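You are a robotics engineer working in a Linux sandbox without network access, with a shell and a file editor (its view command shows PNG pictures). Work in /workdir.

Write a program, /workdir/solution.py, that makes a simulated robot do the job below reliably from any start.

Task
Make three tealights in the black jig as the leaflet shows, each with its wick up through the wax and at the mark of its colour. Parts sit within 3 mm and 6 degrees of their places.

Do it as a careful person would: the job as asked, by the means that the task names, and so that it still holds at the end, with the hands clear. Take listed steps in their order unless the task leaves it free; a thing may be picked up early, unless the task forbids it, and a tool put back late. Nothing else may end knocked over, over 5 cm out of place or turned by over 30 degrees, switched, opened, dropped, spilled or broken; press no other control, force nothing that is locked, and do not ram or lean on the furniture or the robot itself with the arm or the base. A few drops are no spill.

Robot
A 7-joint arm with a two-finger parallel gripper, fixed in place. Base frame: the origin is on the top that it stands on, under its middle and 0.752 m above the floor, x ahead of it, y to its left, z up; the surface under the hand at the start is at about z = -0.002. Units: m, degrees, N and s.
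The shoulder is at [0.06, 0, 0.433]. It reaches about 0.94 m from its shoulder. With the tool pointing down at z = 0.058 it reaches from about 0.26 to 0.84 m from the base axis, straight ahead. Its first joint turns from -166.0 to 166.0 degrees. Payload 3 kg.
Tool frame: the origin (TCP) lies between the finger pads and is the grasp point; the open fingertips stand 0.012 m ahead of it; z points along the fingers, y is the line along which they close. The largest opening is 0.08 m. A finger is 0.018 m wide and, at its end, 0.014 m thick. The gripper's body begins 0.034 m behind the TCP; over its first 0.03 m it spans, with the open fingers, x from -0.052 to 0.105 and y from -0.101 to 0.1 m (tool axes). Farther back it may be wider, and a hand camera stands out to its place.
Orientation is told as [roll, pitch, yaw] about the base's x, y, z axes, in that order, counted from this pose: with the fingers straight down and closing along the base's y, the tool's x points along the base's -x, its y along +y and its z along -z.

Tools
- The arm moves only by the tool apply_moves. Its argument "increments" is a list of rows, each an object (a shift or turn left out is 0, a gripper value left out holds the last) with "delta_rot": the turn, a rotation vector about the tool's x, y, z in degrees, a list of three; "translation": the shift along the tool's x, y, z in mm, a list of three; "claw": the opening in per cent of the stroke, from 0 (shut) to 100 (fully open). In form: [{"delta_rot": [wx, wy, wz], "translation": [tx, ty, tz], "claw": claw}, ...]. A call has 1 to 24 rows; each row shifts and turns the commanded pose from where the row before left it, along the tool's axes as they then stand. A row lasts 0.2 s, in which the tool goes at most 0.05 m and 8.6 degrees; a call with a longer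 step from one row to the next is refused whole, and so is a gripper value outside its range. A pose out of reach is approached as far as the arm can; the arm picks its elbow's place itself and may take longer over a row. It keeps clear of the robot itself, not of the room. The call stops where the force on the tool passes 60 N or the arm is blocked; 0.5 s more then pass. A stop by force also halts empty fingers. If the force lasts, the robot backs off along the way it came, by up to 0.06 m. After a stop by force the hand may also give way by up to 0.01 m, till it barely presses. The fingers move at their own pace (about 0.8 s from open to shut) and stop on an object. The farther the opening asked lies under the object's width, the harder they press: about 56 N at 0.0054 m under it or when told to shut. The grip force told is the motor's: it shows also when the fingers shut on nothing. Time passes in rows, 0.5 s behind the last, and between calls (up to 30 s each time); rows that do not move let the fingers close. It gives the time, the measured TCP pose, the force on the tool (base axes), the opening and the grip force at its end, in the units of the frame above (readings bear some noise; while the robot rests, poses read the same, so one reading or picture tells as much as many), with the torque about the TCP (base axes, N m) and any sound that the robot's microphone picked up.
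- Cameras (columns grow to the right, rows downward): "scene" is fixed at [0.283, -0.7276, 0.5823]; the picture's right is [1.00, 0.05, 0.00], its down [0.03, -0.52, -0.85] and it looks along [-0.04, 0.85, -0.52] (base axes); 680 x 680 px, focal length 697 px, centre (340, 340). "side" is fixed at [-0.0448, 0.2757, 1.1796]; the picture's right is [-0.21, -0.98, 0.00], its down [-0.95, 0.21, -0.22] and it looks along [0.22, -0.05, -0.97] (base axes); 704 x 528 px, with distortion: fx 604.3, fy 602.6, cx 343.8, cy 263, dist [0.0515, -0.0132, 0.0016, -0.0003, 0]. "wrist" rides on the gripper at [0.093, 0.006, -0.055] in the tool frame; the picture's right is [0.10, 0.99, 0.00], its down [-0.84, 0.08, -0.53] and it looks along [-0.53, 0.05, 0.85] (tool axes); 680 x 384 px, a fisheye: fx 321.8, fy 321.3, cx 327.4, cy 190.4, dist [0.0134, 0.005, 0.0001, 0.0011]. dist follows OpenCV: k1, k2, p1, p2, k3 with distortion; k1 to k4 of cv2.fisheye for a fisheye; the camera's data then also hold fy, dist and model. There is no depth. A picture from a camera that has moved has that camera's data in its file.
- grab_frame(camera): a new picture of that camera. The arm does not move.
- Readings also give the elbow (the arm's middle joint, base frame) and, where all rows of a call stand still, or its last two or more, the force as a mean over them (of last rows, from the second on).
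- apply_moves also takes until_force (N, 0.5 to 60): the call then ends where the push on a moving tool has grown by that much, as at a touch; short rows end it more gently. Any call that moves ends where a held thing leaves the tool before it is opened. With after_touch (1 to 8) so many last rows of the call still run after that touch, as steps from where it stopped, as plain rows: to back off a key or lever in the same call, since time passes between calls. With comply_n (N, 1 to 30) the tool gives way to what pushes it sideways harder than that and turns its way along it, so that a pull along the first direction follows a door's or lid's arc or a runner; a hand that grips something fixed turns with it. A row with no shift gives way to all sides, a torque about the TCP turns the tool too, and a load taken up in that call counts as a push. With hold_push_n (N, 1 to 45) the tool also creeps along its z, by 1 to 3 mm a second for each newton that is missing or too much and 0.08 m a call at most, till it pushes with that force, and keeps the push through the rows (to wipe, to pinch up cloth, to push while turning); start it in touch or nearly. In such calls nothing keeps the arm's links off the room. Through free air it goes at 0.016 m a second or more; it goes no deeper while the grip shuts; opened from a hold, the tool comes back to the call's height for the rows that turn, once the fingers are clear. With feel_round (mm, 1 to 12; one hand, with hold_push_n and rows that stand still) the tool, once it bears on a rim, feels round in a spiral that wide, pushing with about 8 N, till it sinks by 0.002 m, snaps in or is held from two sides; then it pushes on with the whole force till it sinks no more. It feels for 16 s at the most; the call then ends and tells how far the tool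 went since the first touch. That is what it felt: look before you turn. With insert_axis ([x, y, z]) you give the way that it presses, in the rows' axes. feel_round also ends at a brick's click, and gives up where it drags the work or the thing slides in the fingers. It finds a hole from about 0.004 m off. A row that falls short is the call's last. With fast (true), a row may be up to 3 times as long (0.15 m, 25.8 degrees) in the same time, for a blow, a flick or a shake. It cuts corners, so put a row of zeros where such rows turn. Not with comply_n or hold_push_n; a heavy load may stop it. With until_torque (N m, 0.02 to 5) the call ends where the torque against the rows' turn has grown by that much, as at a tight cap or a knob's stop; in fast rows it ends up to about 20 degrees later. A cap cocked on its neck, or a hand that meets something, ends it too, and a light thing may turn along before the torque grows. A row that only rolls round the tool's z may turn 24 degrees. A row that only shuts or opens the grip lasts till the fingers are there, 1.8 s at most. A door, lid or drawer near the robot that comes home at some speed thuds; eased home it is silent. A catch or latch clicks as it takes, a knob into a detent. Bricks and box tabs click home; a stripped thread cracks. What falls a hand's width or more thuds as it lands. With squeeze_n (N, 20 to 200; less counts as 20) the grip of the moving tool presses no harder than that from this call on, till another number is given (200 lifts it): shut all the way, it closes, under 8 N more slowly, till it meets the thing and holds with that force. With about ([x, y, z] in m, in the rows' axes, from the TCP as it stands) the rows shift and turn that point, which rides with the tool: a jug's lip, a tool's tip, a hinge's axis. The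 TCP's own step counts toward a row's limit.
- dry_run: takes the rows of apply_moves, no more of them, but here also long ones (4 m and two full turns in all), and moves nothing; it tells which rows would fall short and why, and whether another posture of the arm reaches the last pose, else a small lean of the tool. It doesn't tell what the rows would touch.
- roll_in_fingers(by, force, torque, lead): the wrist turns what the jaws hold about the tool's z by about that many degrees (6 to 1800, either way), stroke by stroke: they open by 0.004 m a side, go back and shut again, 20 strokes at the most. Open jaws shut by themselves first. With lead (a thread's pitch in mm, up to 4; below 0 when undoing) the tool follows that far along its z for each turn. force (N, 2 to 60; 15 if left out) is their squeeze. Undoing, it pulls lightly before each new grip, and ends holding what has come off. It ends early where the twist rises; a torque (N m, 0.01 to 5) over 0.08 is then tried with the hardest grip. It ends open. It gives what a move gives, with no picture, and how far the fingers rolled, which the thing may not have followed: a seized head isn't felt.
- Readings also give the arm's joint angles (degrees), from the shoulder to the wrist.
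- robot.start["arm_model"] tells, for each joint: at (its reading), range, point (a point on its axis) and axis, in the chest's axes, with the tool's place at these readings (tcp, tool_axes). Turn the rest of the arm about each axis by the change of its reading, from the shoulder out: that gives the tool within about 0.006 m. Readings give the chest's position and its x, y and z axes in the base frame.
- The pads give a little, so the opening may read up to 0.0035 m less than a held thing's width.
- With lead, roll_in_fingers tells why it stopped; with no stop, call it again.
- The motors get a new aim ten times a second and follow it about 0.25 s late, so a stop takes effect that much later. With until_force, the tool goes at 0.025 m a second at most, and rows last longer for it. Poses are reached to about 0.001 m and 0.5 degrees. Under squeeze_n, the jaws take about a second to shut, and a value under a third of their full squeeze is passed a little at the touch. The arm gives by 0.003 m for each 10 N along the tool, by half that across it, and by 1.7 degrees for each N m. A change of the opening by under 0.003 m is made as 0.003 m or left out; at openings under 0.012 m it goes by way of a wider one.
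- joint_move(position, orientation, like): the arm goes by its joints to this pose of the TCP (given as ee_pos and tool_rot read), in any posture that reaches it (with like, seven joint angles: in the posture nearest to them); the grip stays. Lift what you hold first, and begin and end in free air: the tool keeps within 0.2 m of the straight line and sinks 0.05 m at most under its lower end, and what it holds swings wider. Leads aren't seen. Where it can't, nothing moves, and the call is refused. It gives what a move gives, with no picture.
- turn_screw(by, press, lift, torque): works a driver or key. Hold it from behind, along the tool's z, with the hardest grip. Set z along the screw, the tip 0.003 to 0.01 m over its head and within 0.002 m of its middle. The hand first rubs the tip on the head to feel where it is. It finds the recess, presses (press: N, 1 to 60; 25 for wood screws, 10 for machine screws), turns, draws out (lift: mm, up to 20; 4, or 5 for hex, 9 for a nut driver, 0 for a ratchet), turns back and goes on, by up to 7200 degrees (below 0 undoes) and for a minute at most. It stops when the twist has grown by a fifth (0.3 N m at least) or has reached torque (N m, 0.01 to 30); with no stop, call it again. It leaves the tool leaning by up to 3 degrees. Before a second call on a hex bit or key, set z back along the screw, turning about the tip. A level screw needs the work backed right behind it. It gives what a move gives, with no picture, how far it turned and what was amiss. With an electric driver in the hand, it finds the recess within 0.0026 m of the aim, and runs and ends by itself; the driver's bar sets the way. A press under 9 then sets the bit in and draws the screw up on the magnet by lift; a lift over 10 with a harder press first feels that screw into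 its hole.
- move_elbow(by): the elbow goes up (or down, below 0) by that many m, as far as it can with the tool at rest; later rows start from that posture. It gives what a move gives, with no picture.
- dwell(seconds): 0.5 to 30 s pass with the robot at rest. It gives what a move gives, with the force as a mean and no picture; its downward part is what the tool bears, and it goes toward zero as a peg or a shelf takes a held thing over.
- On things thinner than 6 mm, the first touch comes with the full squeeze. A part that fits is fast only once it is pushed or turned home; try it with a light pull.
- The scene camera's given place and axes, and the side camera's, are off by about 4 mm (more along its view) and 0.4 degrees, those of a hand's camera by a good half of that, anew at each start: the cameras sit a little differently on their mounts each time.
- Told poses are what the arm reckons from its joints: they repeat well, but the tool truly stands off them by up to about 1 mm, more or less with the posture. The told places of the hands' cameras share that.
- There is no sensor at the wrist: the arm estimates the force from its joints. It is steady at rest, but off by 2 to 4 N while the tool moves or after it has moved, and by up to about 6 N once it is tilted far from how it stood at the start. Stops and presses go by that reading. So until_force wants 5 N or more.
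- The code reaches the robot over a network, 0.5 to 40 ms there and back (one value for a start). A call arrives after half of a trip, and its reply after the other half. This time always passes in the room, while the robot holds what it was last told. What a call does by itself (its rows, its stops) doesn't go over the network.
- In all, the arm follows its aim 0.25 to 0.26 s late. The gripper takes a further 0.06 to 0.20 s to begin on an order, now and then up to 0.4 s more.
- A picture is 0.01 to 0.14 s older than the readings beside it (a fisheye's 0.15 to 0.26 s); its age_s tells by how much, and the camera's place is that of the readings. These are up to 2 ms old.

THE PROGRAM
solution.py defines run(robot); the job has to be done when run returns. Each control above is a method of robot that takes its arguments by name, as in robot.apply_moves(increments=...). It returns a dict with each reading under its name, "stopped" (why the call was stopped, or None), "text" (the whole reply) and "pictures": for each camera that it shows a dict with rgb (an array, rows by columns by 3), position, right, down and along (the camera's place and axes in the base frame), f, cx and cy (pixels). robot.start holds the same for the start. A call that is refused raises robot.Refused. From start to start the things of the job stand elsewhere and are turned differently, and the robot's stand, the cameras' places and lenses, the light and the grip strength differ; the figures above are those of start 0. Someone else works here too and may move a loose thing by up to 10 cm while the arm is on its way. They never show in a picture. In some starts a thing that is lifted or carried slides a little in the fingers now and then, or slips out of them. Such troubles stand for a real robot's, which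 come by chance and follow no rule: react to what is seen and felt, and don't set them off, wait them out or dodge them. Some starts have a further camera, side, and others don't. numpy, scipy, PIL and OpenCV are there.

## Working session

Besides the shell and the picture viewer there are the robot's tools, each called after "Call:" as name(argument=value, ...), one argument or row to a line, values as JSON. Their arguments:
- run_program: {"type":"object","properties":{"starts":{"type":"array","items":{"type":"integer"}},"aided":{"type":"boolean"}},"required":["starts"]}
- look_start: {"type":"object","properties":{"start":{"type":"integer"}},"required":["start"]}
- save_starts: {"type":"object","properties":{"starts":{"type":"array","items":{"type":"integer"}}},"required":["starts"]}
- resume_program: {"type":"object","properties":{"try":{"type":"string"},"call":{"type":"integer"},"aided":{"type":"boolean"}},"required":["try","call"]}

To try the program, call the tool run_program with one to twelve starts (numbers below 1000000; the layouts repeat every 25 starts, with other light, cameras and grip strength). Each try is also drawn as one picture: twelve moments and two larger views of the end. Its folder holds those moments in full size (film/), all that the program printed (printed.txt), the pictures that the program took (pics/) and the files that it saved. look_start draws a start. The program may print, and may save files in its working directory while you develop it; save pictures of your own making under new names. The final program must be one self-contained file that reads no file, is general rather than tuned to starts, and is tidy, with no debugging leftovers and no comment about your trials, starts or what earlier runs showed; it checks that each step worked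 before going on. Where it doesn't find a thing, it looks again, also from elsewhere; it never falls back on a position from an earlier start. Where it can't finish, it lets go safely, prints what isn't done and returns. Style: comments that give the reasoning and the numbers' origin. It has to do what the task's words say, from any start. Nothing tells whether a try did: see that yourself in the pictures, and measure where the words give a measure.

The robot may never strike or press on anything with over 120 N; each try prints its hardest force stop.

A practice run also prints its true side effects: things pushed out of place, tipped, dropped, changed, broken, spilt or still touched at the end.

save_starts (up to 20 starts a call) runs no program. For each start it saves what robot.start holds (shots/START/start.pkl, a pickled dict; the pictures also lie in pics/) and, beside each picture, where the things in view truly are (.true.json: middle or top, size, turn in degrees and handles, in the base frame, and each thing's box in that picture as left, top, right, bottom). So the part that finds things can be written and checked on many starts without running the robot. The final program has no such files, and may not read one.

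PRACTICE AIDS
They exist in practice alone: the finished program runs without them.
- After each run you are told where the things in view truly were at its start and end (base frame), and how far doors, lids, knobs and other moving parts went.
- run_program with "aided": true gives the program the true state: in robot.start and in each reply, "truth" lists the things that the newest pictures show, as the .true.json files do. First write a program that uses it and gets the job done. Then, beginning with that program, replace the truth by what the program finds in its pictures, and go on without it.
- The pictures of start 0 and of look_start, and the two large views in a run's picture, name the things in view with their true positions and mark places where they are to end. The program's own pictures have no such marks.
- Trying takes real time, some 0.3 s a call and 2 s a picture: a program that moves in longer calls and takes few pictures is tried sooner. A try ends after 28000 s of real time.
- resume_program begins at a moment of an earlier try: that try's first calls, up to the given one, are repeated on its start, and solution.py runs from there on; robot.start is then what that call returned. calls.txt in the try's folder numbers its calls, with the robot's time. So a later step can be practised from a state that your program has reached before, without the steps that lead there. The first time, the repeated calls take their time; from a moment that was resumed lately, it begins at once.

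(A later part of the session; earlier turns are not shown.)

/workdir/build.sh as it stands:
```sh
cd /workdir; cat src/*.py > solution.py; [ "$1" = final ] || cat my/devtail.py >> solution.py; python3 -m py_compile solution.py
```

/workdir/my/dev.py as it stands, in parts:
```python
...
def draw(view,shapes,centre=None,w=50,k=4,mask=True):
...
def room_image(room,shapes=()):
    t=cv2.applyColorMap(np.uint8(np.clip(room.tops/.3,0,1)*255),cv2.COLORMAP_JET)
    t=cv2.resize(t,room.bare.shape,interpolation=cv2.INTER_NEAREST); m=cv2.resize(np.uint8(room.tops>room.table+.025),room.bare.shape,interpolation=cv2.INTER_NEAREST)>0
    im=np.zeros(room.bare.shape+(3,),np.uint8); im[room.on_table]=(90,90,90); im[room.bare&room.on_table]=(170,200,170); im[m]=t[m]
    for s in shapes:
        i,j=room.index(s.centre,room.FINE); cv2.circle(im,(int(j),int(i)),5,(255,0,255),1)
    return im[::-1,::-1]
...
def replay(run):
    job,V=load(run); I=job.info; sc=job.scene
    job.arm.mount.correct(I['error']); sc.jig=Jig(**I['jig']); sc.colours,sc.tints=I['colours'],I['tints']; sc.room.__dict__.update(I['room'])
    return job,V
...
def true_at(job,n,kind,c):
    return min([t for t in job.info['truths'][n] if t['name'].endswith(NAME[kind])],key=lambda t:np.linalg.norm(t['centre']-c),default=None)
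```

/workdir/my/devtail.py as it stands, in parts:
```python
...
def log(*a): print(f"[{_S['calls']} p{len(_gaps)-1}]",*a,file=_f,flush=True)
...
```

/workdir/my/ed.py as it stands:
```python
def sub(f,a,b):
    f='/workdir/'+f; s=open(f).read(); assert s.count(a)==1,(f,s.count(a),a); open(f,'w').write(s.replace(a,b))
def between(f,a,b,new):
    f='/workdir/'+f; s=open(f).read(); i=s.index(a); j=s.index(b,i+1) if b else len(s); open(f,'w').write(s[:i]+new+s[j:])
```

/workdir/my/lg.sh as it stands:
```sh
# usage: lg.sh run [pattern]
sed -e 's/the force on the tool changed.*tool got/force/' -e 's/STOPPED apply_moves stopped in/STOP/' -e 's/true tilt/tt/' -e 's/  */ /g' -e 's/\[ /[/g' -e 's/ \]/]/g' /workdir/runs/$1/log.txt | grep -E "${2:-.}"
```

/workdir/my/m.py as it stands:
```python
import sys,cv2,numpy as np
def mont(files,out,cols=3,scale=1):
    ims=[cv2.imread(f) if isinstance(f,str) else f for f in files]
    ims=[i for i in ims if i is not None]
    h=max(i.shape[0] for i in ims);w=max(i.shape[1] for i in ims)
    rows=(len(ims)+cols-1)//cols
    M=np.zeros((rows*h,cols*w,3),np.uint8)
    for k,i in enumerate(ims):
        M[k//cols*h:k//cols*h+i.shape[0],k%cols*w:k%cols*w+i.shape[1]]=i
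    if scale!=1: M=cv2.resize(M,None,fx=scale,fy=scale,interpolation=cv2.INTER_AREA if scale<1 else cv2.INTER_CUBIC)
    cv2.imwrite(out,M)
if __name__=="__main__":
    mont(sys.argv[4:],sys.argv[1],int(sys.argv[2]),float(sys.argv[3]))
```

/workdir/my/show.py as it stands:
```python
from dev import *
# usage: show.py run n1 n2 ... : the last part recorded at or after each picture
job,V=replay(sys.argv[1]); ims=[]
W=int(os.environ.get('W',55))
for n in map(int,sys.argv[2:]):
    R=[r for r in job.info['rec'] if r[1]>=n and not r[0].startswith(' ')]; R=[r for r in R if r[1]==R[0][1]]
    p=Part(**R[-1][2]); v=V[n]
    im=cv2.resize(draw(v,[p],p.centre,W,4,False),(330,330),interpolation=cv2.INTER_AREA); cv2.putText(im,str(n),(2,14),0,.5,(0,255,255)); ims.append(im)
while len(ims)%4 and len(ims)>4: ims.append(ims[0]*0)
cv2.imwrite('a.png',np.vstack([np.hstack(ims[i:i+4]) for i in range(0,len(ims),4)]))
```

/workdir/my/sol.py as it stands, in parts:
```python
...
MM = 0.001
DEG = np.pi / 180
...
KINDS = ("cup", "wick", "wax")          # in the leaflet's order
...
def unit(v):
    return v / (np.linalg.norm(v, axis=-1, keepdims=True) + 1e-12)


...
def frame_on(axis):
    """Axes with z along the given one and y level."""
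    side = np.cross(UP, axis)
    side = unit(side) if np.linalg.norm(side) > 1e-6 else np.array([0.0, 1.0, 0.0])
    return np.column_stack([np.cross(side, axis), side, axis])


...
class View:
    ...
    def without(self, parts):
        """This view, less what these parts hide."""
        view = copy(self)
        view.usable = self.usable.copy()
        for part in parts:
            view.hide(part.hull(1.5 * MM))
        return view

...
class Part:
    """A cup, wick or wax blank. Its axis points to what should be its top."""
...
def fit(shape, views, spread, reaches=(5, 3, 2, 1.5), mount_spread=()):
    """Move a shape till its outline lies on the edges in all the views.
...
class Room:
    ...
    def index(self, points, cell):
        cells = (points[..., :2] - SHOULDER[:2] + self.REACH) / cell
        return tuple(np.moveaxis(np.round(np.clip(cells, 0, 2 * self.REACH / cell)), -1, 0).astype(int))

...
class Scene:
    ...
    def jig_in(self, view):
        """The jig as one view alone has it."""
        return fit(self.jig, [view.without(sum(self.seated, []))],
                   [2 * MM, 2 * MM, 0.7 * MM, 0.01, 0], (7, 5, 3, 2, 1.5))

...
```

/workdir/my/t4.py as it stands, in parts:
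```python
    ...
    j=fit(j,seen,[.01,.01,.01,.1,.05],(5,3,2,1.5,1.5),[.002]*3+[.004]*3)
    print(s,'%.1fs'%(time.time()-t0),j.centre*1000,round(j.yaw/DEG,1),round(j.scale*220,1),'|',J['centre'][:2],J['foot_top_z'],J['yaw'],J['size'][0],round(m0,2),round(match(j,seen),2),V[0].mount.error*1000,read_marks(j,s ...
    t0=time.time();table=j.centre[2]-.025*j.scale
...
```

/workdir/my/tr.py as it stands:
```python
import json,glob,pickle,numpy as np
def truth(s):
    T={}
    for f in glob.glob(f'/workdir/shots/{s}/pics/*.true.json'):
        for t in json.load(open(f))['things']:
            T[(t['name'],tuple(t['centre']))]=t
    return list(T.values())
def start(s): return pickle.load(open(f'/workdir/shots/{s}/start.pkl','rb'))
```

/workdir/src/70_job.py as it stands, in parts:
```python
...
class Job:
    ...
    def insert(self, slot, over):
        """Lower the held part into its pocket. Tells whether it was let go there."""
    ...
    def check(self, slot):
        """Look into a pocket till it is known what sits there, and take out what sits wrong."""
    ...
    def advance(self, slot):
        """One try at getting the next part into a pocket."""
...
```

```bash
cd /workdir && python3 - <<'E'
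import sys; sys.path.insert(0,'my')
from ed import *
between('src/70_job.py','        seated, tries, looked_over','    def withdraw','''        tries, looked_over = Counter(), False
        while True:
            counts = [len(stack) for stack in self.scene.seated]
            todo = [slot for slot, count in enumerate(counts) if tries[slot, count] < self.TRIES
                    and (count < len(KINDS) or slot in self.unchecked)]
            if not todo:
                if looked_over:
                    return
                self.unchecked, looked_over = dict(enumerate(counts)), True
                continue
            slot = min(todo, key=lambda slot: (slot not in self.unchecked, counts[slot]))
            tries[slot, counts[slot]] += 1
            try:
                if slot not in self.unchecked:
                    log("== advance", KINDS[counts[slot]], slot)
                    looked_over = False
                    self.advance(slot)
                self.check(slot)
            except Trouble as trouble:
                log("TROUBLE", trouble)
                print(f"Pocket {slot + 1}: {trouble}.")

''')
E
sh build.sh; cd my; cat > rooms.py <<'E'
from dev import *
ims=[]
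for run in sys.argv[1:]:
    job,V=replay(run); room=job.scene.room
    T={}
    for tt in job.info['truths'][:70]:
        for t in tt: T.setdefault((t['name'],round(t['centre'][0]*30),round(t['centre'][1]*30)),t)
    class S: pass
    sh=[]
    for t in T.values():
        s=S(); s.centre=np.array(t['centre']); sh.append(s)
        if 'half' in t['name']:
            i,j=room.index(s.centre,room.CELL); w=room.tops[i-4:i+5,j-4:j+5]; print(run,t['centre'],t['foot_top_z'],w.max(),(w>room.table+.035).sum(),(w>.08).sum())
    im=room_image(room,sh); ys,xs=np.nonzero(room.on_table[::-1,::-1]); im=im[ys.min():ys.max(),xs.min():xs.max()]
    o=np.zeros((520,560,3),np.uint8); o[:im.shape[0],:im.shape[1]]=im[:520,:560]; ims.append(o)
while len(ims)%2: ims.append(o*0)
cv2.imwrite('a.png',cv2.resize(np.vstack([np.hstack(ims[i:i+2]) for i in range(0,len(ims),2)]),None,fx=.8,fy=.8,interpolation=cv2.INTER_AREA))
E
python3 rooms.py 010_start21 010_start3 010_start12 010_start14; cd ..; for s in 21 3 12 14; do echo $s; sh my/lg.sh 010_start$s 'inhand|held|TROUBLE|STOP|REFUSED' | sed -e 's/\] [a-z]* *\(cup\|wick\|wax\) \[[^]]*\] tilt/] tilt/' | cut -c1-150; done
```

```text
010_start21 [0.142, 0.46, 0.048] [-0.006, 0.102] 0.11 29 22
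010_start21 [0.17, 0.814, 0.048] [-0.006, 0.102] 0.1 23 4
010_start12 [0.533, 0.643, 0.045] [-0.002, 0.091] 0.1 30 18
010_start12 [0.301, 0.712, 0.045] [-0.002, 0.091] 0.1 43 25
010_start14 [0.068, 0.554, 0.044] [-0.007, 0.094] 0.11 28 22
010_start14 [0.627, 0.356, 0.044] [-0.007, 0.094] 0.11 32 25
21
[102 p45] held moved [-0.5 -0.1 0.2] 0.1 cup [286.3 549.8 62.1] tilt 0.2 m0.68 ev43 ERR [-0.7 0.8 -0.9] tt 0
[102 p45] inhand cup [0.6 0.2 13.9] tt 0 clock 129.7
[105 p46] held moved [-0.2 0.5 0.1] 0.0 cup [332.5 399.1 77.7] tilt 0.3 m0.63 ev36 ERR [-1.5 1.1 -1.3] tt 0
[105 p46] inhand cup [1.2 -0.4 13.6] tt 0 clock 132.1
[107 p47] inhand low cup [0.7 -0.3 14.1] tt 0 clock 134.6
[112 p48] inhand release cup [0.1 0.1 13.9] tt 2 clock 139.6
[136 p56] held moved [0.3 0.3 0.2] 0.1 wick [364.1 633.4 71.7] tilt 0.2 m0.86 ev39 ERR [-0.9 0.4 0.7] tt 0
[136 p56] inhand wick [-0.7 -0.4 21.1] tt 0 clock 173.9
[139 p57] held moved [0.1 -0.1 0.1] 0.1 wick [333. 399.1 86.9] tilt 0.3 m0.64 ev25 ERR [0. -0.9 0.9] tt 0
[139 p57] inhand wick [-0.7 -0.2 21.4] tt 0 clock 178.1
[141 p58] inhand low wick [-0.4 -0.4 21.4] tt 0 clock 180.0
[145 p58] STOP row 18: force [-0.9, 1.9, 4.9]
[146 p59] inhand release wick [-0.2 -0.1 21.6] tt 0 clock 187.4
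[172 p67] held moved [-0.4 0.2 0.7] -0.1 red wax [336.2 226.9 59.9] tilt 0.2 m0.82 ev65 ERR [-0.8 -0.1 -0.1] tt 0
[172 p67] inhand wax [-0.5 -0.3 14.6] tt 0 clock 223.0
[175 p68] held moved [0.1 0. -0.] -0.2 red wax [332.9 399.6 78.] tilt 0.1 m0.80 ev62 ERR [-1.1 0.6 -0.] tt 0
[175 p68] inhand wax [0.1 -0.4 14.4] tt 0 clock 226.5
[177 p69] inhand low wax [0.1 0.3 14.2] tt 0 clock 227.6
[182 p70] inhand release wax [-0.6 -0. 14.5] tt 0 clock 235.4
3
[109 p47] held moved [0.3 1. -1.6] -0.1 cup [316.5 -71.1 64.2] tilt 0.1 m0.68 ev34 ERR [-1.5 -0.1 -0.8] tt 0
[109 p47] inhand cup [4. 0.5 13.3] tt 0 clock 148.5
[113 p48] held moved [0.4 -0.1 -0.2] -0.1 cup [558.1 148.2 75.6] tilt 0.2 m0.72 ev37 ERR [1.1 -0.8 -0.4] tt 0
[113 p48] inhand cup [4.4 0.5 13.5] tt 0 clock 156.9
[115 p49] inhand low cup [5.9 0.7 18.3] tt 0 clock 159.6
[119 p49] STOP row 7: force [-0.4, -1.1, 0.1]
[122 p50] held moved [1.5 -0. 4.6] -0.1 cup [557.9 148.5 70.3] tilt 0.1 m0.68 ev35 ERR [0.9 -0.5 -0.7] tt 0
[122 p50] inhand cup [5.7 0.6 17.9] tt 0 clock 167.3
[124 p51] inhand low cup [5.4 0.4 18.4] tt 0 clock 169.6
[128 p51] STOP row 7: force [-2.3, 1.0, -1.2]
[131 p52] held moved [-0.1 -0.1 0.2] 10.4 cup [558.3 147.5 75.] tilt 10.4 m0.67 ev36 ERR [2.3 -1.5 -1.] tt 11
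[131 p52] inhand cup [7.1 0.2 17.4] tt 11 clock 177.2
[138 p55] TROUBLE the jig has been moved
[141 p56] held moved [-0.3 0.4 0.3] -0.0 cup [554.8 153.2 74.4] tilt 0.1 m0.71 ev38 ERR [2.8 -0.8 -0.6] tt 0
[141 p56] inhand cup [6.5 0.7 17.5] tt 0 clock 188.1
[143 p57] inhand low cup [6.5 0.8 16.7] tt 0 clock 190.6
[147 p57] STOP row 3: force [-1.4, -1.5, -0.7]
[150 p58] held moved [0.2 0.2 -0.1] 1.0 cup [554.1 153.1 74.9] tilt 1.0 m0.75 ev41 ERR [3.1 -0.9 -1.1] tt 1
[150 p58] inhand cup [7.1 0.3 16.7] tt 1 clock 197.7
[152 p59] inhand low cup [7.2 0.5 17.4] tt 1 clock 200.1
[156 p59] STOP row 4: force [-2.4, -0.7, -3.0]
[159 p60] held moved [0.3 0.1 -0.2] 2.2 cup [554.4 152.5 75.2] tilt 2.5 m0.71 ev38 ERR [3.4 -0.5 -0.8] tt 3
[159 p60] inhand cup [7.5 0.2 17.] tt 3 clock 207.1
[161 p61] inhand low cup [7.2 -0.1 16.7] tt 3 clock 209.6
[165 p61] STOP row 6: force [0.4, -2.0, -0.3]
[168 p62] held moved [0.4 0. -0.4] 4.5 cup [554.4 153. 74.9] tilt 4.6 m0.51 ev23 ERR [3.4 -1. -0.1] tt 5
[168 p62] inhand cup [8. 0.4 16.9] tt 5 clock 217.0
[198 p70] held moved [-0.7 0.9 0.1] -0.1 cup [382. 360.8 52.8] tilt 0.1 m0.52 ev23 ERR [1. 0.8 -1.2] tt 0
[198 p70] inhand cup [0.3 -0.1 13.9] tt 0 clock 264.9
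[200 p71] held moved [0.1 -0.4 -0.2] -0.2 cup [552.7 153.4 75.] tilt 0.0 m0.68 ev37 ERR [0.7 -0.6 -0.] tt 0
[200 p71] inhand cup [0.7 0.4 14.6] tt 0 clock 267.4
[202 p72] inhand low cup [-0. -0.1 14.5] tt 0 clock 270.6
[207 p73] inhand release cup [0.5 0.8 14.5] tt 0 clock 276.0
[231 p81] held moved [0.3 0.8 -0.3] -0.7 wick [732.5 243.5 71.6] tilt 0.6 m0.68 ev26 ERR [-1.5 -0.5 -1.4] tt 0
[231 p81] inhand wick [0.8 -0.7 16.5] tt 0 clock 307.1
[234 p82] held moved [0.2 -0.1 -0.] -0.0 wick [553.9 152.7 84.2] tilt 0.2 m0.76 ev26 ERR [0.9 -0.3 -0.8] tt 0
[234 p82] inhand wick [1.2 0.3 16.9] tt 0 clock 312.8
[236 p83] inhand low wick [0.5 0.1 17.2] tt 0 clock 314.7
[241 p84] inhand release wick [0.5 0.7 17.2] tt 0 clock 321.2
[265 p92] held moved [-0. 0.8 -0.4] -0.0 red wax [619.2 337.2 62.2] tilt 0.2 m0.82 ev56 ERR [-1.8 -0.8 -0.8] tt 0
[265 p92] inhand wax [-0.2 -1.1 13.1] tt 0 clock 349.4
[268 p93] held moved [-0. -0. 0.1] -0.4 red wax [554.7 152.6 76.3] tilt 0.3 m0.80 ev53 ERR [0.7 -0.4 -0.7] tt 0
[268 p93] inhand wax [-0. 0.8 13.2] tt 0 clock 354.6
[270 p94] inhand low wax [-0.5 0. 13.5] tt 0 clock 355.8
[275 p95] inhand release wax [0.1 0.5 12.9] tt 0 clock 363.2
12
[100 p44] held moved [-1.2 0.5 0.4] -0.1 cup [234.6 468.4 66.4] tilt 0.2 m0.69 ev38 ERR [-0.4 1.4 -0.6] tt 0
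[100 p44] inhand cup [2.7 -0.3 15.7] tt 0 clock 133.1
[104 p45] held moved [-0.3 -0.3 0.2] 0.1 cup [303. 77.7 81.1] tilt 0.1 m0.72 ev41 ERR [-1. -0.3 -0.9] tt 0
[104 p45] inhand cup [2.3 0.4 15.8] tt 0 clock 140.0
[106 p46] inhand low cup [2.7 0. 15.2] tt 0 clock 142.7
[111 p47] inhand release cup [2.3 0.2 16.5] tt 1 clock 148.1
[138 p55] held moved [-0.1 0.4 0.] -0.1 wick [269.1 386.5 75.7] tilt 0.2 m0.72 ev33 ERR [0.1 0.5 -0.3] tt 0
[138 p55] inhand wick [6.9 0.2 22.5] tt 0 clock 190.7
[140 p56] held moved [0.1 -0.1 0.] -0.4 wick [303.9 78.4 89.5] tilt 0.5 m0.84 ev41 ERR [0.9 0.4 0.5] tt 0
[140 p56] inhand wick [6.9 0.3 22.9] tt 0 clock 193.4
[142 p57] inhand low wick [7.1 0.4 22.8] tt 0 clock 195.2
[147 p58] inhand release wick [6.7 -0.3 22.3] tt 0 clock 203.3
[175 p66] held moved [0.2 0.4 -0.4] -0.6 red wax [433. -184.4 64.3] tilt 0.6 m0.77 ev58 ERR [0. 0.6 -0.7] tt 0
[175 p66] inhand wax [3.8 -0.2 15.1] tt 0 clock 245.5
[180 p67] held moved [0.3 -0.1 -0.3] 0.3 red wax [303.5 77.1 81.2] tilt 0.3 m0.80 ev60 ERR [-0.5 0.1 -0.8] tt 1
[180 p67] inhand wax [4.5 0.5 15.] tt 1 clock 252.7
[182 p68] inhand low wax [4.1 -0.2 15.6] tt 1 clock 253.8
[187 p69] inhand release wax [4.6 0.3 15.7] tt 1 clock 261.8
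14
[111 p45] held moved [1.1 0.4 -1.4] 0.5 cup [170.2 -202.8 61.5] tilt 0.4 m0.81 ev50 ERR [-0.8 1.2 -0.5] tt 0
[111 p45] inhand cup [7.1 0.3 15.] tt 0 clock 144.9
[117 p46] held moved [0.3 0.1 0.] 0.0 cup [320.2 87.6 77.2] tilt 0.2 m0.73 ev43 ERR [0.2 -0.4 -0.8] tt 0
[117 p46] inhand cup [6.9 -0.1 15.1] tt 0 clock 155.5
[119 p47] inhand low cup [7.5 0.4 14.9] tt 0 clock 158.3
[124 p48] inhand release cup [6.8 -0.4 15.6] tt 0 clock 163.3
[148 p56] held moved [-0. 0.6 -0.2] -0.3 wick [415.5 310.6 69.4] tilt 0.4 m0.76 ev31 ERR [-0.5 1.6 -1.6] tt 0
[148 p56] inhand wick [0.8 -0.4 18.5] tt 0 clock 196.7
[150 p57] held moved [0.1 -0.1 -0.1] 0.1 wick [320.6 86.5 86.8] tilt 0.1 m0.68 ev26 ERR [0.6 -0.5 -1.2] tt 0
[150 p57] inhand wick [0.2 -0.2 18.5] tt 0 clock 199.7
[152 p58] inhand low wick [0.3 0.2 18.8] tt 0 clock 201.5
[157 p59] inhand release wick [0.9 0.5 18.5] tt 0 clock 208.6
[182 p67] held moved [-0.5 0.5 0.4] 0.1 red wax [434.3 500.6 59.7] tilt 0.2 m0.83 ev68 ERR [0.3 0.6 -0.3] tt 0
[182 p67] inhand wax [0.2 -0.4 14.3] tt 0 clock 241.4
[186 p68] held moved [-0.1 0. 0.1] -0.1 red wax [320.2 86.3 77.6] tilt 0.0 m0.82 ev67 ERR [1.2 -0.7 -0.4] tt 0
[186 p68] inhand wax [1.2 -0.2 14.] tt 0 clock 245.9
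[188 p69] inhand low wax [0.2 -0. 13.6] tt 0 clock 246.9
[192 p69] STOP row 10: force [0.8, 0.3, 3.2]
[193 p70] inhand release wax [0.5 -0.2 13.7] tt 0 clock 255.3
```

View /workdir/my/a.png

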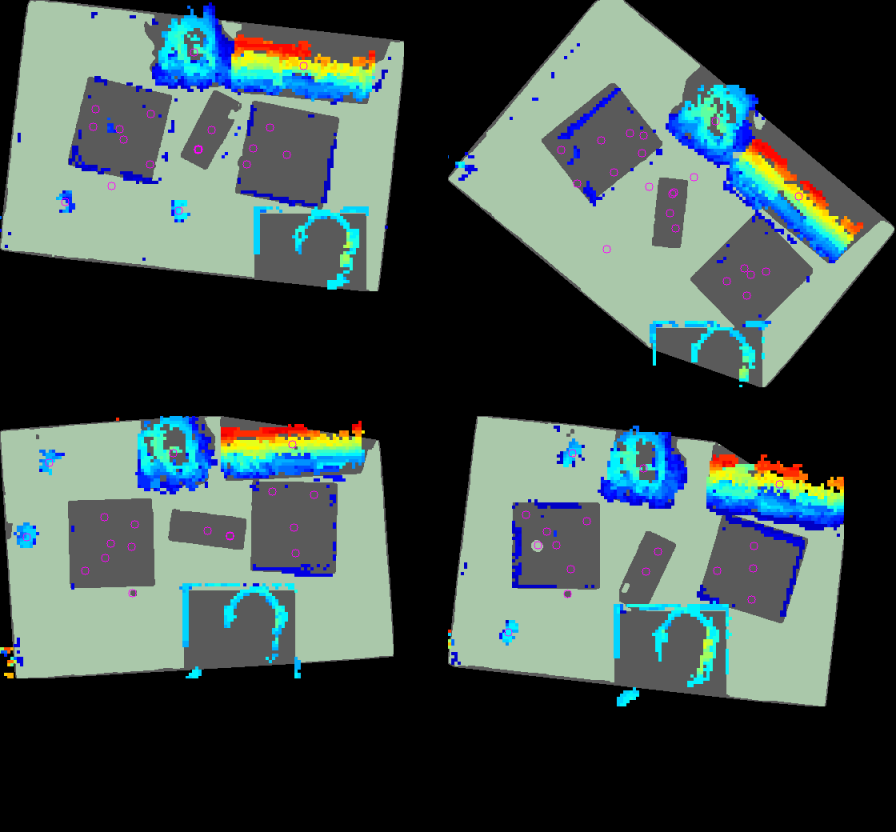

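```bash
cd /workdir && sh my/lg.sh 010_start3 | awk '/^\[1(0[0-9]|[1-7][0-9]) /' | grep -vE 'inhand|held| b[0-9]' | cut -c1-150; cd my; W=70 python3 show.py 010_start3 48 50 52 56 58 60 62 71
```

```text
[104 p46] pre cup [316.1 -69.8 18.2] tilt 0.0 m0.71 ev57 ERR [-2.9 0.2 -1.8] tt 0
[107 p46] gap 36.8 37.42812836253353 [0.4 -0.1 -0.]
[109 p47] insert pose [557.2 147.7 89.9] [-45. -14.7 0.] [39. 37. -20. 133. -14. 7. 83.] cost 0.85
[113 p48] sight jig [0.3 0.7 0.2] 0.72
[115 p49] sight jig [0. 0.4 0.] 0.7
[116 p49] down 14.6 [0.4 0.4 -0.] True
[117 p49] down 11.6 [-0.3 -0.2 1.6] True
[118 p49] down 10.6 [-0.8 0.7 -1.6] True
[119 p49] STOP row 7: force [-0.4, -1.1, 0.1]
[119 p49] down 0.0 [-0.1 0.3 4.8] False
[120 p49] insert pose [557.6 147.5 89.8] [-45. -14.6 0.] [39. 37. -20. 133. -14. 7. 82.] cost 0.89
[122 p50] sight jig [-1.8 1.4 -0.] 0.7
[124 p51] sight jig [-2. 2.3 -0.4] 0.68
[125 p51] down 14.6 [0.7 -0.8 -0.4] True
[126 p51] down 11.6 [-0.5 -0.1 -0.2] True
[127 p51] down 10.6 [-0.5 -0.1 0.9] True
[128 p51] STOP row 7: force [-2.3, 1.0, -1.2]
[128 p51] down 0.0 [1.4 0.3 5.3] False
[129 p51] insert pose [557.8 147.3 94.6] [-45. -14.5 0.] [39. 36. -20. 133. -14. 7. 82.] cost 0.37
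[131 p52] sight jig [-4.3 2.8 -0.9] 0.37
[138 p55] TROUBLE the jig has been moved
[138 p55] == advance cup 0
[138 p55] insert pose [550.8 153.8 93.9] [-30. -24.9 -0.] [59. 43. -36. 137. -14. -7. 78.] cost 0.63
[141 p56] sight jig [0.4 -0.2 0.] 0.7
[143 p57] sight jig [0. 0.7 -0.6] 0.67
[144 p57] down 14.6 [-0.7 0.3 0.7] True
[145 p57] down 11.6 [0.5 -0.2 0.3] True
[146 p57] down 10.6 [0.4 0.2 -0.1] True
[147 p57] STOP row 3: force [-1.4, -1.5, -0.7]
[147 p57] down 0.0 [0.8 0.3 10.2] False
[148 p57] insert pose [550.3 153.6 94.1] [-30. -24.9 0.] [59. 43. -36. 138. -14. -7. 78.] cost 0.64
[150 p58] sight jig [0.1 -0.1 0.3] 0.75
[152 p59] sight jig [0.2 0.5 0.6] 0.68
[153 p59] down 14.6 [-0.6 0.2 -0.9] True
[154 p59] down 11.6 [-0.2 0.2 0.8] True
[155 p59] down 10.6 [1. -0.1 0.2] True
[156 p59] STOP row 4: force [-2.4, -0.7, -3.0]
[156 p59] down 0.0 [0.4 -0.2 8.2] False
[157 p59] insert pose [550.1 153.5 93.9] [-30. -25.9 -0.] [61. 44. -37. 138. -14. -8. 78.] cost 0.65
[159 p60] sight jig [1. -0.8 0.1] 0.75
[161 p61] sight jig [0.1 0.8 0.5] 0.71
[162 p61] down 14.6 [-0.1 -0.5 0.3] True
[163 p61] down 11.6 [-0.2 0.4 -0.5] True
[164 p61] down 10.6 [-0.3 0.2 0.5] True
[165 p61] STOP row 6: force [0.4, -2.0, -0.3]
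[165 p61] down 0.0 [1.2 -0. 7.3] False
[166 p61] insert pose [549.8 153.6 93.7] [-30. -28.2 0.] [64. 47. -40. 138. -13. -9. 80.] cost 0.67
[168 p62] sight jig [-0.7 0.1 -0.4] 0.66
[168 p62] stage pose [382. 361. 73.] [-120. -30. 0.] [52. 42. -3. 113. -4. 54. -187.] cost 0.43
```

View /workdir/my/a.png

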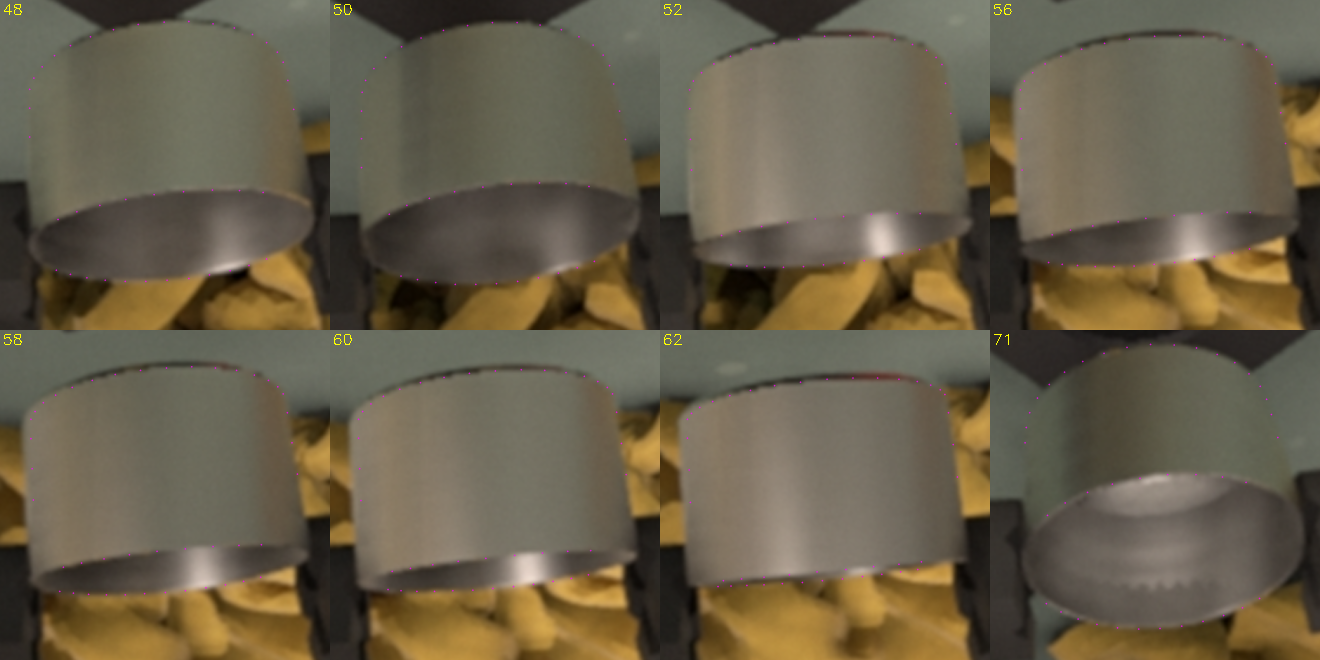

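```bash
cd /workdir/my && cat > t3.py <<'E'
from dev import *
np.set_printoptions(precision=1)
for run in sys.argv[2:]:
    job,V=replay(run); sc=job.scene
    print(run,round(sc.jig.scale,4),true_at(job,40,'jig',sc.jig.centre)['size'],job.arm.mount.error*1e3)
    for tag,n,d in job.info['rec']:
        if tag.startswith('held ') and d['kind']==sys.argv[1]:
            p=Part(**d); v=V[n]; t=true_at(job,n,p.kind,p.centre)
            sw=np.cross(v.tool[:,1],p.axis)
            q=fit(p,[v],block_diag(np.eye(3)*10*MM,5*DEG*sw))
            tj=true_at(job,n,'jig',p.centre); je=''
            if tj and np.linalg.norm(p.centre-tj['centre'])<.15:
                sc.jig.centre[:2]=tj['centre'][:2]
                j=sc.jig_in(v.without([p])); je=v.tool.T@(j.centre-[*tj['centre'][:2],tj['foot_top_z'][1]])*1e3
            el=np.degrees(np.arcsin(unit(v.place-p.centre)@p.axis))
            print(n,f'el {el:.0f}',v.tool.T@(p.centre-t['centre'])*1e3,v.tool.T@(q.centre-t['centre'])*1e3,'jig',je,t['size'],round(job.info['gaps'][n]*1e3,1))
E
python3 t3.py cup 010_start3 009_start3 010_start12 010_start14 009_start21
```

```text
010_start3 0.9597 [0.211, 0.086, 0.024] [ 0.4  2.6  1.4 -3.7 -0.8  0.3]
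47 el 23 [-1.2  0.5  1.2] [-0.1  0.4  0.4] jig  [0.038, 0.038, 0.023] 36.8
48 el 23 [-1.1  0.2  0.7] [-0.8  0.2  0.5] jig [0.4 0.1 0.5] [0.038, 0.038, 0.023] 36.8
50 el 26 [-0.8  0.3  0.9] [-0.9  0.3  0.9] jig [ 0.4 -0.2  0.8] [0.038, 0.038, 0.023] 36.5
52 el 16 [-2.3  0.6  1.7] [-2.7  0.4  2. ] jig [ 1.  -0.8  0.8] [0.038, 0.038, 0.023] 36.5
56 el 16 [-2.3  0.7  1.7] [-2.4  0.8  1.8] jig [0.8 0.1 0.9] [0.038, 0.038, 0.023] 36.5
58 el 15 [-2.4  0.7  2.3] [-2.4  0.7  2.3] jig [ 1.  -0.   0.6] [0.038, 0.038, 0.023] 36.5
60 el 12 [-2.5  1.2  2.1] [-2.4  1.1  2.1] jig [ 0.1 -0.2  1.1] [0.038, 0.038, 0.023] 36.5
62 el 8 [-3.   0.9  1.7] [-3.1  0.9  1.8] jig [ 1.7 -1.   0.9] [0.038, 0.038, 0.023] 36.5
70 el 37 [-0.7  1.   1.2] [-1.5  1.1  1.7] jig  [0.038, 0.038, 0.023] 36.8
71 el 38 [-0.9  0.   0. ] [-0.6 -0.  -0.2] jig [ 1.9 -0.3  0.9] [0.038, 0.038, 0.023] 36.8
009_start3 0.962 [0.211, 0.086, 0.024] [ 0.6  2.1  0.8 -4.5 -0.4 -2.1]
37 el 17 [-1.2  0.1  0.8] [-0.2  0.5  0.1] jig  [0.038, 0.038, 0.023] 36.8
38 el 17 [-1.2  0.2  1.6] [-1.7  0.7  2. ] jig [ 1.1 -0.4  0.3] [0.038, 0.038, 0.023] 36.8
39 el 17 [-1.1  1.1  1.3] [-0.9  1.2  1.1] jig [1.6 0.3 0.1] [0.038, 0.038, 0.023] 36.8
40 el 17 [-1.6  1.   1.2] [-1.9  1.1  1.5] jig [ 1.5 -0.2  0.6] [0.038, 0.038, 0.023] 36.8
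41 el 17 [-0.7  1.2  0.7] [-0.1  1.   0.3] jig [0.8 0.1 1.2] [0.038, 0.038, 0.023] 36.8
49 el 23 [-1.3  0.8  0.7] [ 0.3  1.1 -0.4] jig  [0.038, 0.038, 0.023] 36.8
50 el 23 [-1.4  1.   1.1] [-1.1  1.   0.9] jig [0.5 2.4 0.4] [0.038, 0.038, 0.023] 36.8
51 el 23 [-0.7  1.4  0.3] [-0.3  1.4 -0.1] jig [1.1 0.8 0.9] [0.038, 0.038, 0.023] 36.8
66 el 23 [-0.8  1.1  0.9] [-0.1  1.5  0.3] jig  [0.038, 0.038, 0.023] 36.8
67 el 23 [-0.8  1.1  0.5] [ 0.6  1.1 -0.5] jig [0.8 2.4 0.6] [0.038, 0.038, 0.023] 36.8
68 el 23 [-1.1  2.   0.5] [-1.1  2.1  0.5] jig [0.8 1.4 0.7] [0.038, 0.038, 0.023] 36.8
010_start12 1.0269 [0.227, 0.093, 0.026] [-0.7  0.7 -0.3 -2.6 -0.6 -2.7]
44 el 22 [-1.   0.8  0.9] [-1.8  0.9  1.4] jig  [0.04, 0.04, 0.025] 39.7
45 el 22 [-0.8 -0.2  1.1] [-1.  -0.4  1.3] jig [0.5 0.3 1.3] [0.04, 0.04, 0.025] 39.7
010_start14 1.052 [0.232, 0.095, 0.027] [-2.  -3.6 -3.   3.1 -1.2 -0.8]
45 el 16 [-1.1  0.1  1. ] [-0.3  0.2  0.4] jig  [0.041, 0.041, 0.025] 40.7
46 el 16 [-0.1  0.1  0.9] [-0.1  0.1  0.9] jig [ 0.5 -0.1  0.7] [0.041, 0.041, 0.025] 40.7
009_start21 1.0461 [0.23, 0.094, 0.026] [ 1.9  0.2 -0.8 -1.   0.4 -1.5]
37 el 37 [-0.1 -0.1 -0.7] [-1.8  0.5  0.7] jig  [0.041, 0.041, 0.025] 40.3
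38 el 37 [-1.1  0.3  0. ] [-1.3  0.4  0.2] jig [-0.4 -0.   0.8] [0.041, 0.041, 0.025] 40.3
39 el 38 [-1.2 -0.1 -0.1] [-2.  -0.2  0.5] jig [-0.5 -0.4  0.5] [0.041, 0.041, 0.025] 40.3
47 el 36 [-1.3 -0.4  0.6] [-1.4 -0.4  0.6] jig  [0.041, 0.041, 0.025] 40.3
48 el 35 [-1.  -0.2  0.8] [-0.9  0.   0.8] jig [-0.  -0.1  1.3] [0.041, 0.041, 0.025] 40.3
49 el 35 [-1.5  0.4  0.4] [-1.2  0.5  0.3] jig [-0.8 -0.3  0.8] [0.041, 0.041, 0.025] 40.3
67 el 22 [-0.7  0.1 -0.1] [-2.5  0.   1.1] jig  [0.041, 0.041, 0.025] 40.0
68 el 22 [-0.1  0.3  0.4] [-1.4  0.1  1.2] jig [-0.1  0.2  0.7] [0.041, 0.041, 0.025] 40.0
69 el 23 [-1.  -0.  -0.1] [-1.5 -0.1  0.2] jig [ 0.8 -0.2  0.6] [0.041, 0.041, 0.025] 40.0
70 el 23 [-0.8 -0.2  0.1] [-2.5 -0.5  1.1] jig [0.1 0.3 0.6] [0.041, 0.041, 0.025] 40.0
71 el 23 [-1.4 -0.1  0.9] [-1.8 -0.2  1.2] jig [-0.3  0.1  1. ] [0.041, 0.041, 0.025] 40.0
```

```bash
cd /workdir/my && cat > t4.py <<'E'
from dev import *
np.set_printoptions(precision=2)
@dataclass(eq=False)
class G:
    p:Part; q:np.ndarray; y:np.ndarray; match:float=0; evidence:float=0
    @property
    def centre(s): return s.p.centre
    def varied(s,c): return G(s.p.varied(c[:6]),s.q+c[6:],s.y)
    def outline(s,eye):
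        o=s.p.outline(eye); o=o[o[:,6]==0]; o[:,7]=o[:,7]>0
        d=o[:,:3]-s.p.foot; h=d@s.p.axis/s.p.height; r=unit(d-np.outer(d@s.p.axis,s.p.axis))
        side=np.arange(len(o))<10
        o[:,:3]+=r*np.where(side,s.q[2]*h+s.q[3]*(1-h),s.q[0]*h+s.q[1]*(1-h))[:,None]
        return o
R=[]
for run in sys.argv[2:]:
    job,V=replay(run); sc=job.scene; L=[]
    for tag,n,d in job.info['rec']:
        if tag.startswith('held ') and d['kind']==sys.argv[1]:
            p=Part(**d); v=V[n]; t=true_at(job,n,p.kind,p.centre)
            s=unit(p.centre-v.place); p.centre=v.place+s*((t['centre']-v.place)@s)
            g=fit(G(p,np.zeros(4),0),[v],block_diag(frame_on(s)[:,:2].T*3*MM,5*DEG*np.cross(v.tool[:,1],p.axis),np.eye(4)*3*MM),(5,3,2,1.5,1.5))
            L.append(g.q*1e3)
            if run=='010_start3': print(n,g.q*1e3,round(g.match,2))
    print(run,np.mean(L,0),np.std(L,0))
E
python3 t4.py cup 010_start3 009_start3 010_start12 010_start14 009_start21; python3 - <<'E'
from dev import *
job,V=replay('010_start3'); ims=[]
for n in (48,62):
    p=Part(**[r for r in job.info['rec'] if r[1]==n][-1][2]); ims.append(draw(V[n],[],p.centre,70,4,False))
cv2.imwrite('a.png',np.hstack(ims))
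E
```

```text
47 [-0.61 -0.29  0.06  0.11] 0.71
48 [-0.09 -0.37  0.36 -0.22] 0.62
50 [-0.11 -0.52  0.15 -0.37] 0.61
52 [ 0.36 -1.59  0.6  -0.33] 0.69
56 [-1.01 -0.15 -0.04  0.26] 0.74
58 [-1.04 -0.32  0.08  0.09] 0.79
60 [-1.79 -0.38  0.05  0.04] 0.75
62 [-0.08 -0.21 -0.35  0.17] 0.66
70 [-0.94 -0.45  0.05  0.41] 0.49
71 [-0.79 -0.23 -0.52  0.29] 0.64
010_start3 [-0.61 -0.45  0.04  0.04] [0.6  0.4  0.3  0.25]
009_start3 [-0.12 -0.23 -0.24  0.23] [0.74 0.29 0.35 0.12]
010_start12 [-0.49 -0.99  0.67 -0.32] [0.04 0.17 0.93 0.38]
010_start14 [-0.74 -0.56 -0.07  0.01] [0.37 0.13 0.12 0.  ]
009_start21 [-0.57 -0.5   0.05 -0.01] [0.7  0.25 0.27 0.09]
```

View /workdir/my/a.png

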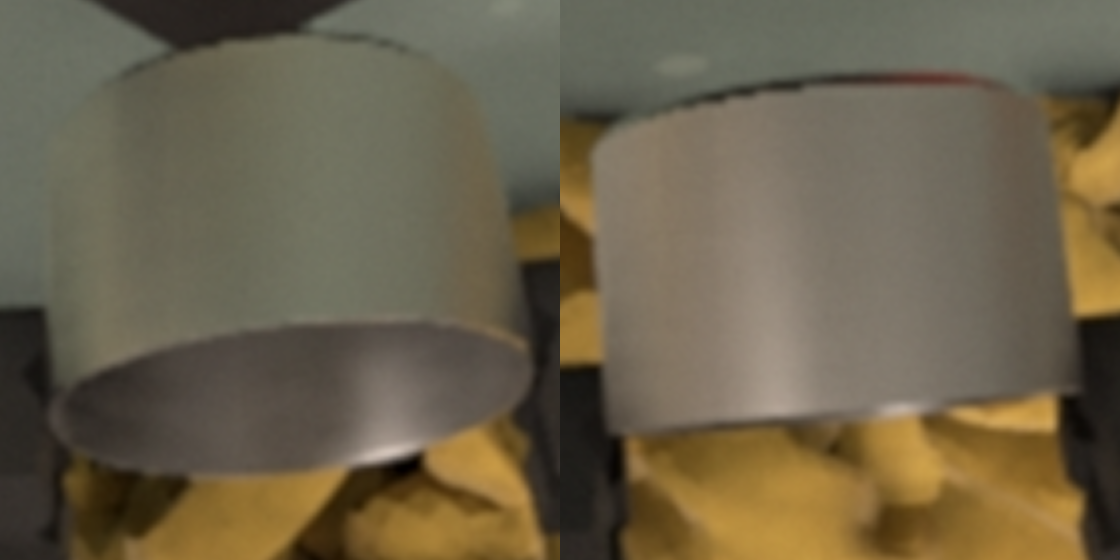

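```bash
cd /workdir/my && cat > t5.py <<'E'
from dev import *
np.set_printoptions(precision=1)
D=[]
for run in sys.argv[2:]:
    job,V=replay(run); sc=job.scene; L=[]
    for tag,n,d in job.info['rec']:
        if tag.startswith('held ') and d['kind']==sys.argv[1]:
            p=Part(**d); D.append((p,V[n],true_at(job,n,p.kind,p.centre)))
old=Part.free_outline
def make(near,far,dz,ws,wf):
    def f(s,eye):
        o=old(s,eye); o[:10,7]*=ws/.3
        top=o[10:46]; r=unit(top[:,:3]-s.top); nr=r@unit(eye-s.top-s.axis*((eye-s.top)@s.axis))
        top[:,:3]-=r*(far+(near-far)*np.clip(nr*3,0,1))[:,None]*MM
        o[46:82,:3]+=dz*MM*s.axis; o[46:82,7]*=wf/.3
        return o
    return f
for a in [(0,0,0,.3,.3),(.5,0,.5,.3,.3),(.25,.25,.6,.3,.3),(.5,0,.5,1,.3),(.25,.25,.6,1,.3),(.5,.0,.8,1,.3),(0,0,.8,1,.3),(.2,.2,.8,.6,.3),(0,0,1,.3,.3)]:
    Part.free_outline=make(*a); E=[];T=[]
    for p,v,t in D:
        s=unit(p.centre-v.place)
        q=fit(p,[v],block_diag(np.eye(3)*10*MM,5*DEG*np.cross(v.tool[:,1],p.axis)))
        E.append((q.centre-t['centre'])@s*1e3); T.append(q.tilt/DEG-t['tilt'])
    print(a,f'{np.mean(E):.2f} {np.std(E):.2f} tilt {np.sqrt(np.mean(np.square(T))):.2f}',np.array(E[:10]))
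E
python3 t5.py cup 010_start3 009_start3 010_start12 010_start14 009_start21 010_start21; python3 t3.py wax 010_start3 010_start12 010_start14 009_start21 | cut -c1-70;  python3 t3.py wick 010_start3 010_start12 010_start14 009_start21 | cut -c1-70
```

```text
(0, 0, 0, 0.3, 0.3) 1.56 1.09 tilt 0.34 [0.3 0.9 1.3 3.4 3.1 3.3 3.2 3.5 2.2 0.3]
(0.5, 0, 0.5, 0.3, 0.3) 0.60 0.87 tilt 0.43 [-0.5 -0.1  0.2  1.7  1.5  1.6  1.4  1.6  1.8 -0.1]
(0.25, 0.25, 0.6, 0.3, 0.3) 0.07 0.85 tilt 0.36 [-1.  -0.3 -0.5  1.2  0.8  1.   0.8  1.2  1.1 -1. ]
(0.5, 0, 0.5, 1, 0.3) 0.42 0.74 tilt 0.42 [-0.5 -0.1  0.2  1.4  1.3  0.9  0.8  1.4  1.6 -0. ]
(0.25, 0.25, 0.6, 1, 0.3) 0.05 0.68 tilt 0.37 [-0.6 -0.2 -0.5  1.   0.6  0.5  0.7  1.2  1.1 -0.9]
(0.5, 0.0, 0.8, 1, 0.3) -0.09 0.72 tilt 0.39 [-0.5 -0.3 -0.7  0.7  0.1  0.2  0.2  0.5  1.4 -0.9]
(0, 0, 0.8, 1, 0.3) -0.29 0.70 tilt 0.48 [-0.5 -0.4 -1.1  0.4 -0.1  0.   0.   0.4  0.6 -1.2]
(0.2, 0.2, 0.8, 0.6, 0.3) -0.31 0.76 tilt 0.36 [-0.6 -0.4 -1.1  0.5  0.1  0.2  0.1  0.4  0.8 -1.4]
(0, 0, 1, 0.3, 0.3) -1.06 0.94 tilt 0.53 [-2.3 -1.1 -2.2 -0.3 -0.7 -0.6 -0.5 -0.3  0.3 -1.7]
010_start3 0.9597 [0.211, 0.086, 0.024] [ 0.4  2.6  1.4 -3.7 -0.8  0.3
92 el 37 [-0.2  1.9  0.8] [-0.2  2.   0.8] jig  [0.035, 0.035, 0.02] 3
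93 el 37 [-0.8  0.2  0.7] [-0.8  0.2  0.7] jig [0.4 0.9 0.7] [0.035, 0
010_start12 1.0269 [0.227, 0.093, 0.026] [-0.7  0.7 -0.3 -2.6 -0.6 -2.
66 el 23 [0.  0.6 0.8] [0.3 0.6 0.6] jig  [0.037, 0.037, 0.022] 36.5
67 el 23 [-0.1 -0.4  0.9] [-0.1 -0.4  0.8] jig [-0.1  0.9  1.5] [0.037
010_start14 1.052 [0.232, 0.095, 0.027] [-2.  -3.6 -3.   3.1 -1.2 -0.8
67 el 36 [-0.2  0.6  0.3] [-0.6  0.7  0.6] jig  [0.038, 0.038, 0.022] 
68 el 36 [-1.2  0.7  0.4] [-1.2  0.7  0.4] jig [0.4 0.5 1. ] [0.038, 0
009_start21 1.0461 [0.23, 0.094, 0.026] [ 1.9  0.2 -0.8 -1.   0.4 -1.5
114 el 37 [-1.3 -0.1  0. ] [-1.5 -0.1  0.1] jig  [0.038, 0.038, 0.022]
115 el 37 [-1.7  0.3  0.3] [-1.7  0.3  0.3] jig [-1.4 -0.   0.6] [0.03
116 el 36 [-1.6  0.1  0.8] [-1.8  0.1  0.9] jig [-0.5 -0.5  0.8] [0.03
124 el 23 [-1.   0.7  0.7] [-0.6  0.8  0.4] jig  [0.038, 0.038, 0.022]
125 el 23 [-0.2  0.4  0.5] [-0.2  0.5  0.5] jig [-0.3  0.2  0.6] [0.03
126 el 23 [-1.   0.2  0.5] [-1.1  0.3  0.5] jig [0.2 0.3 1.4] [0.038, 
134 el 36 [-0.5  0.1  0.5] [-0.7  0.1  0.6] jig  [0.038, 0.038, 0.022]
135 el 37 [-0.7 -0.3  0.3] [-0.8 -0.3  0.4] jig [-0.3  0.1  1.3] [0.03
136 el 37 [-0.5  0.   0.2] [-0.5  0.   0.1] jig [-0.   0.1  1.2] [0.03
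010_start3 0.9597 [0.211, 0.086, 0.024] [ 0.4  2.6  1.4 -3.7 -0.8  0.3
81 el 39 [-0.7  1.5  1.4] [ 3.2  1.3 -2.2] jig  [0.014, 0.014, 0.038] 
82 el 39 [-0.8  0.4  0.8] [ 0.8  0.4 -0.9] jig [ 0.3 -0.3  0.7] [0.014
010_start12 1.0269 [0.227, 0.093, 0.026] [-0.7  0.7 -0.3 -2.6 -0.6 -2.
55 el 19 [ 0.6 -0.1  0.1] [ 0.1 -0.1  0.8] jig  [0.015, 0.015, 0.041] 
56 el 19 [ 0.7  0.1 -0.8] [ 0.9  0.1 -0.9] jig [0.4 0.4 1.1] [0.015, 0
010_start14 1.052 [0.232, 0.095, 0.027] [-2.  -3.6 -3.   3.1 -1.2 -0.8
56 el 39 [-1.4  0.9  1.6] [0.1 0.9 0.3] jig  [0.016, 0.016, 0.042] 1.9
57 el 38 [-0.7  0.3  1.2] [ 0.2  0.3 -0.2] jig [-0.3  0.1  1.3] [0.016
009_start21 1.0461 [0.23, 0.094, 0.026] [ 1.9  0.2 -0.8 -1.   0.4 -1.5
79 el 38 [-0.9 -0.2 -1.1] [ 1.  -0.1 -2.7] jig  [0.016, 0.016, 0.042] 
80 el 38 [-0.8 -0.3 -0.8] [-0.6 -0.3 -1.1] jig [-0.3 -0.1  1. ] [0.016
81 el 38 [-0.6 -0.5 -1.1] [-0.1 -0.6 -1.1] jig [-0.5 -0.9  0.4] [0.016
89 el 26 [-1.2  0.7  0.7] [-0.5  0.8  0.4] jig  [0.016, 0.016, 0.042] 
90 el 27 [-0.5 -0.2  0.7] [ 1.3 -0.1 -0.6] jig [ 0.9 -0.1  0.6] [0.016
91 el 27 [-0.2  0.3  0.6] [-0.1  0.3  0.5] jig [-0.2  0.2  0.8] [0.016
99 el -22 [-4.8 -0.1  3.8] [-4.1 -0.1  3.5] jig  [0.016, 0.016, 0.042]
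104 el 27 [-0.9 -0.8  1.1] [ 0.7 -0.7 -0.6] jig [ 0.4 -0.2  1.2] [0.01
105 el 27 [-1.4  0.   0.6] [ 0.1  0.1 -0.7] jig [0.2 0.2 0.8] [0.016, 
106 el 28 [-0.4 -0.3  0.8] [ 2.6 -0.1 -1.9] jig [-0.5  0.3  0.5] [0.01
```

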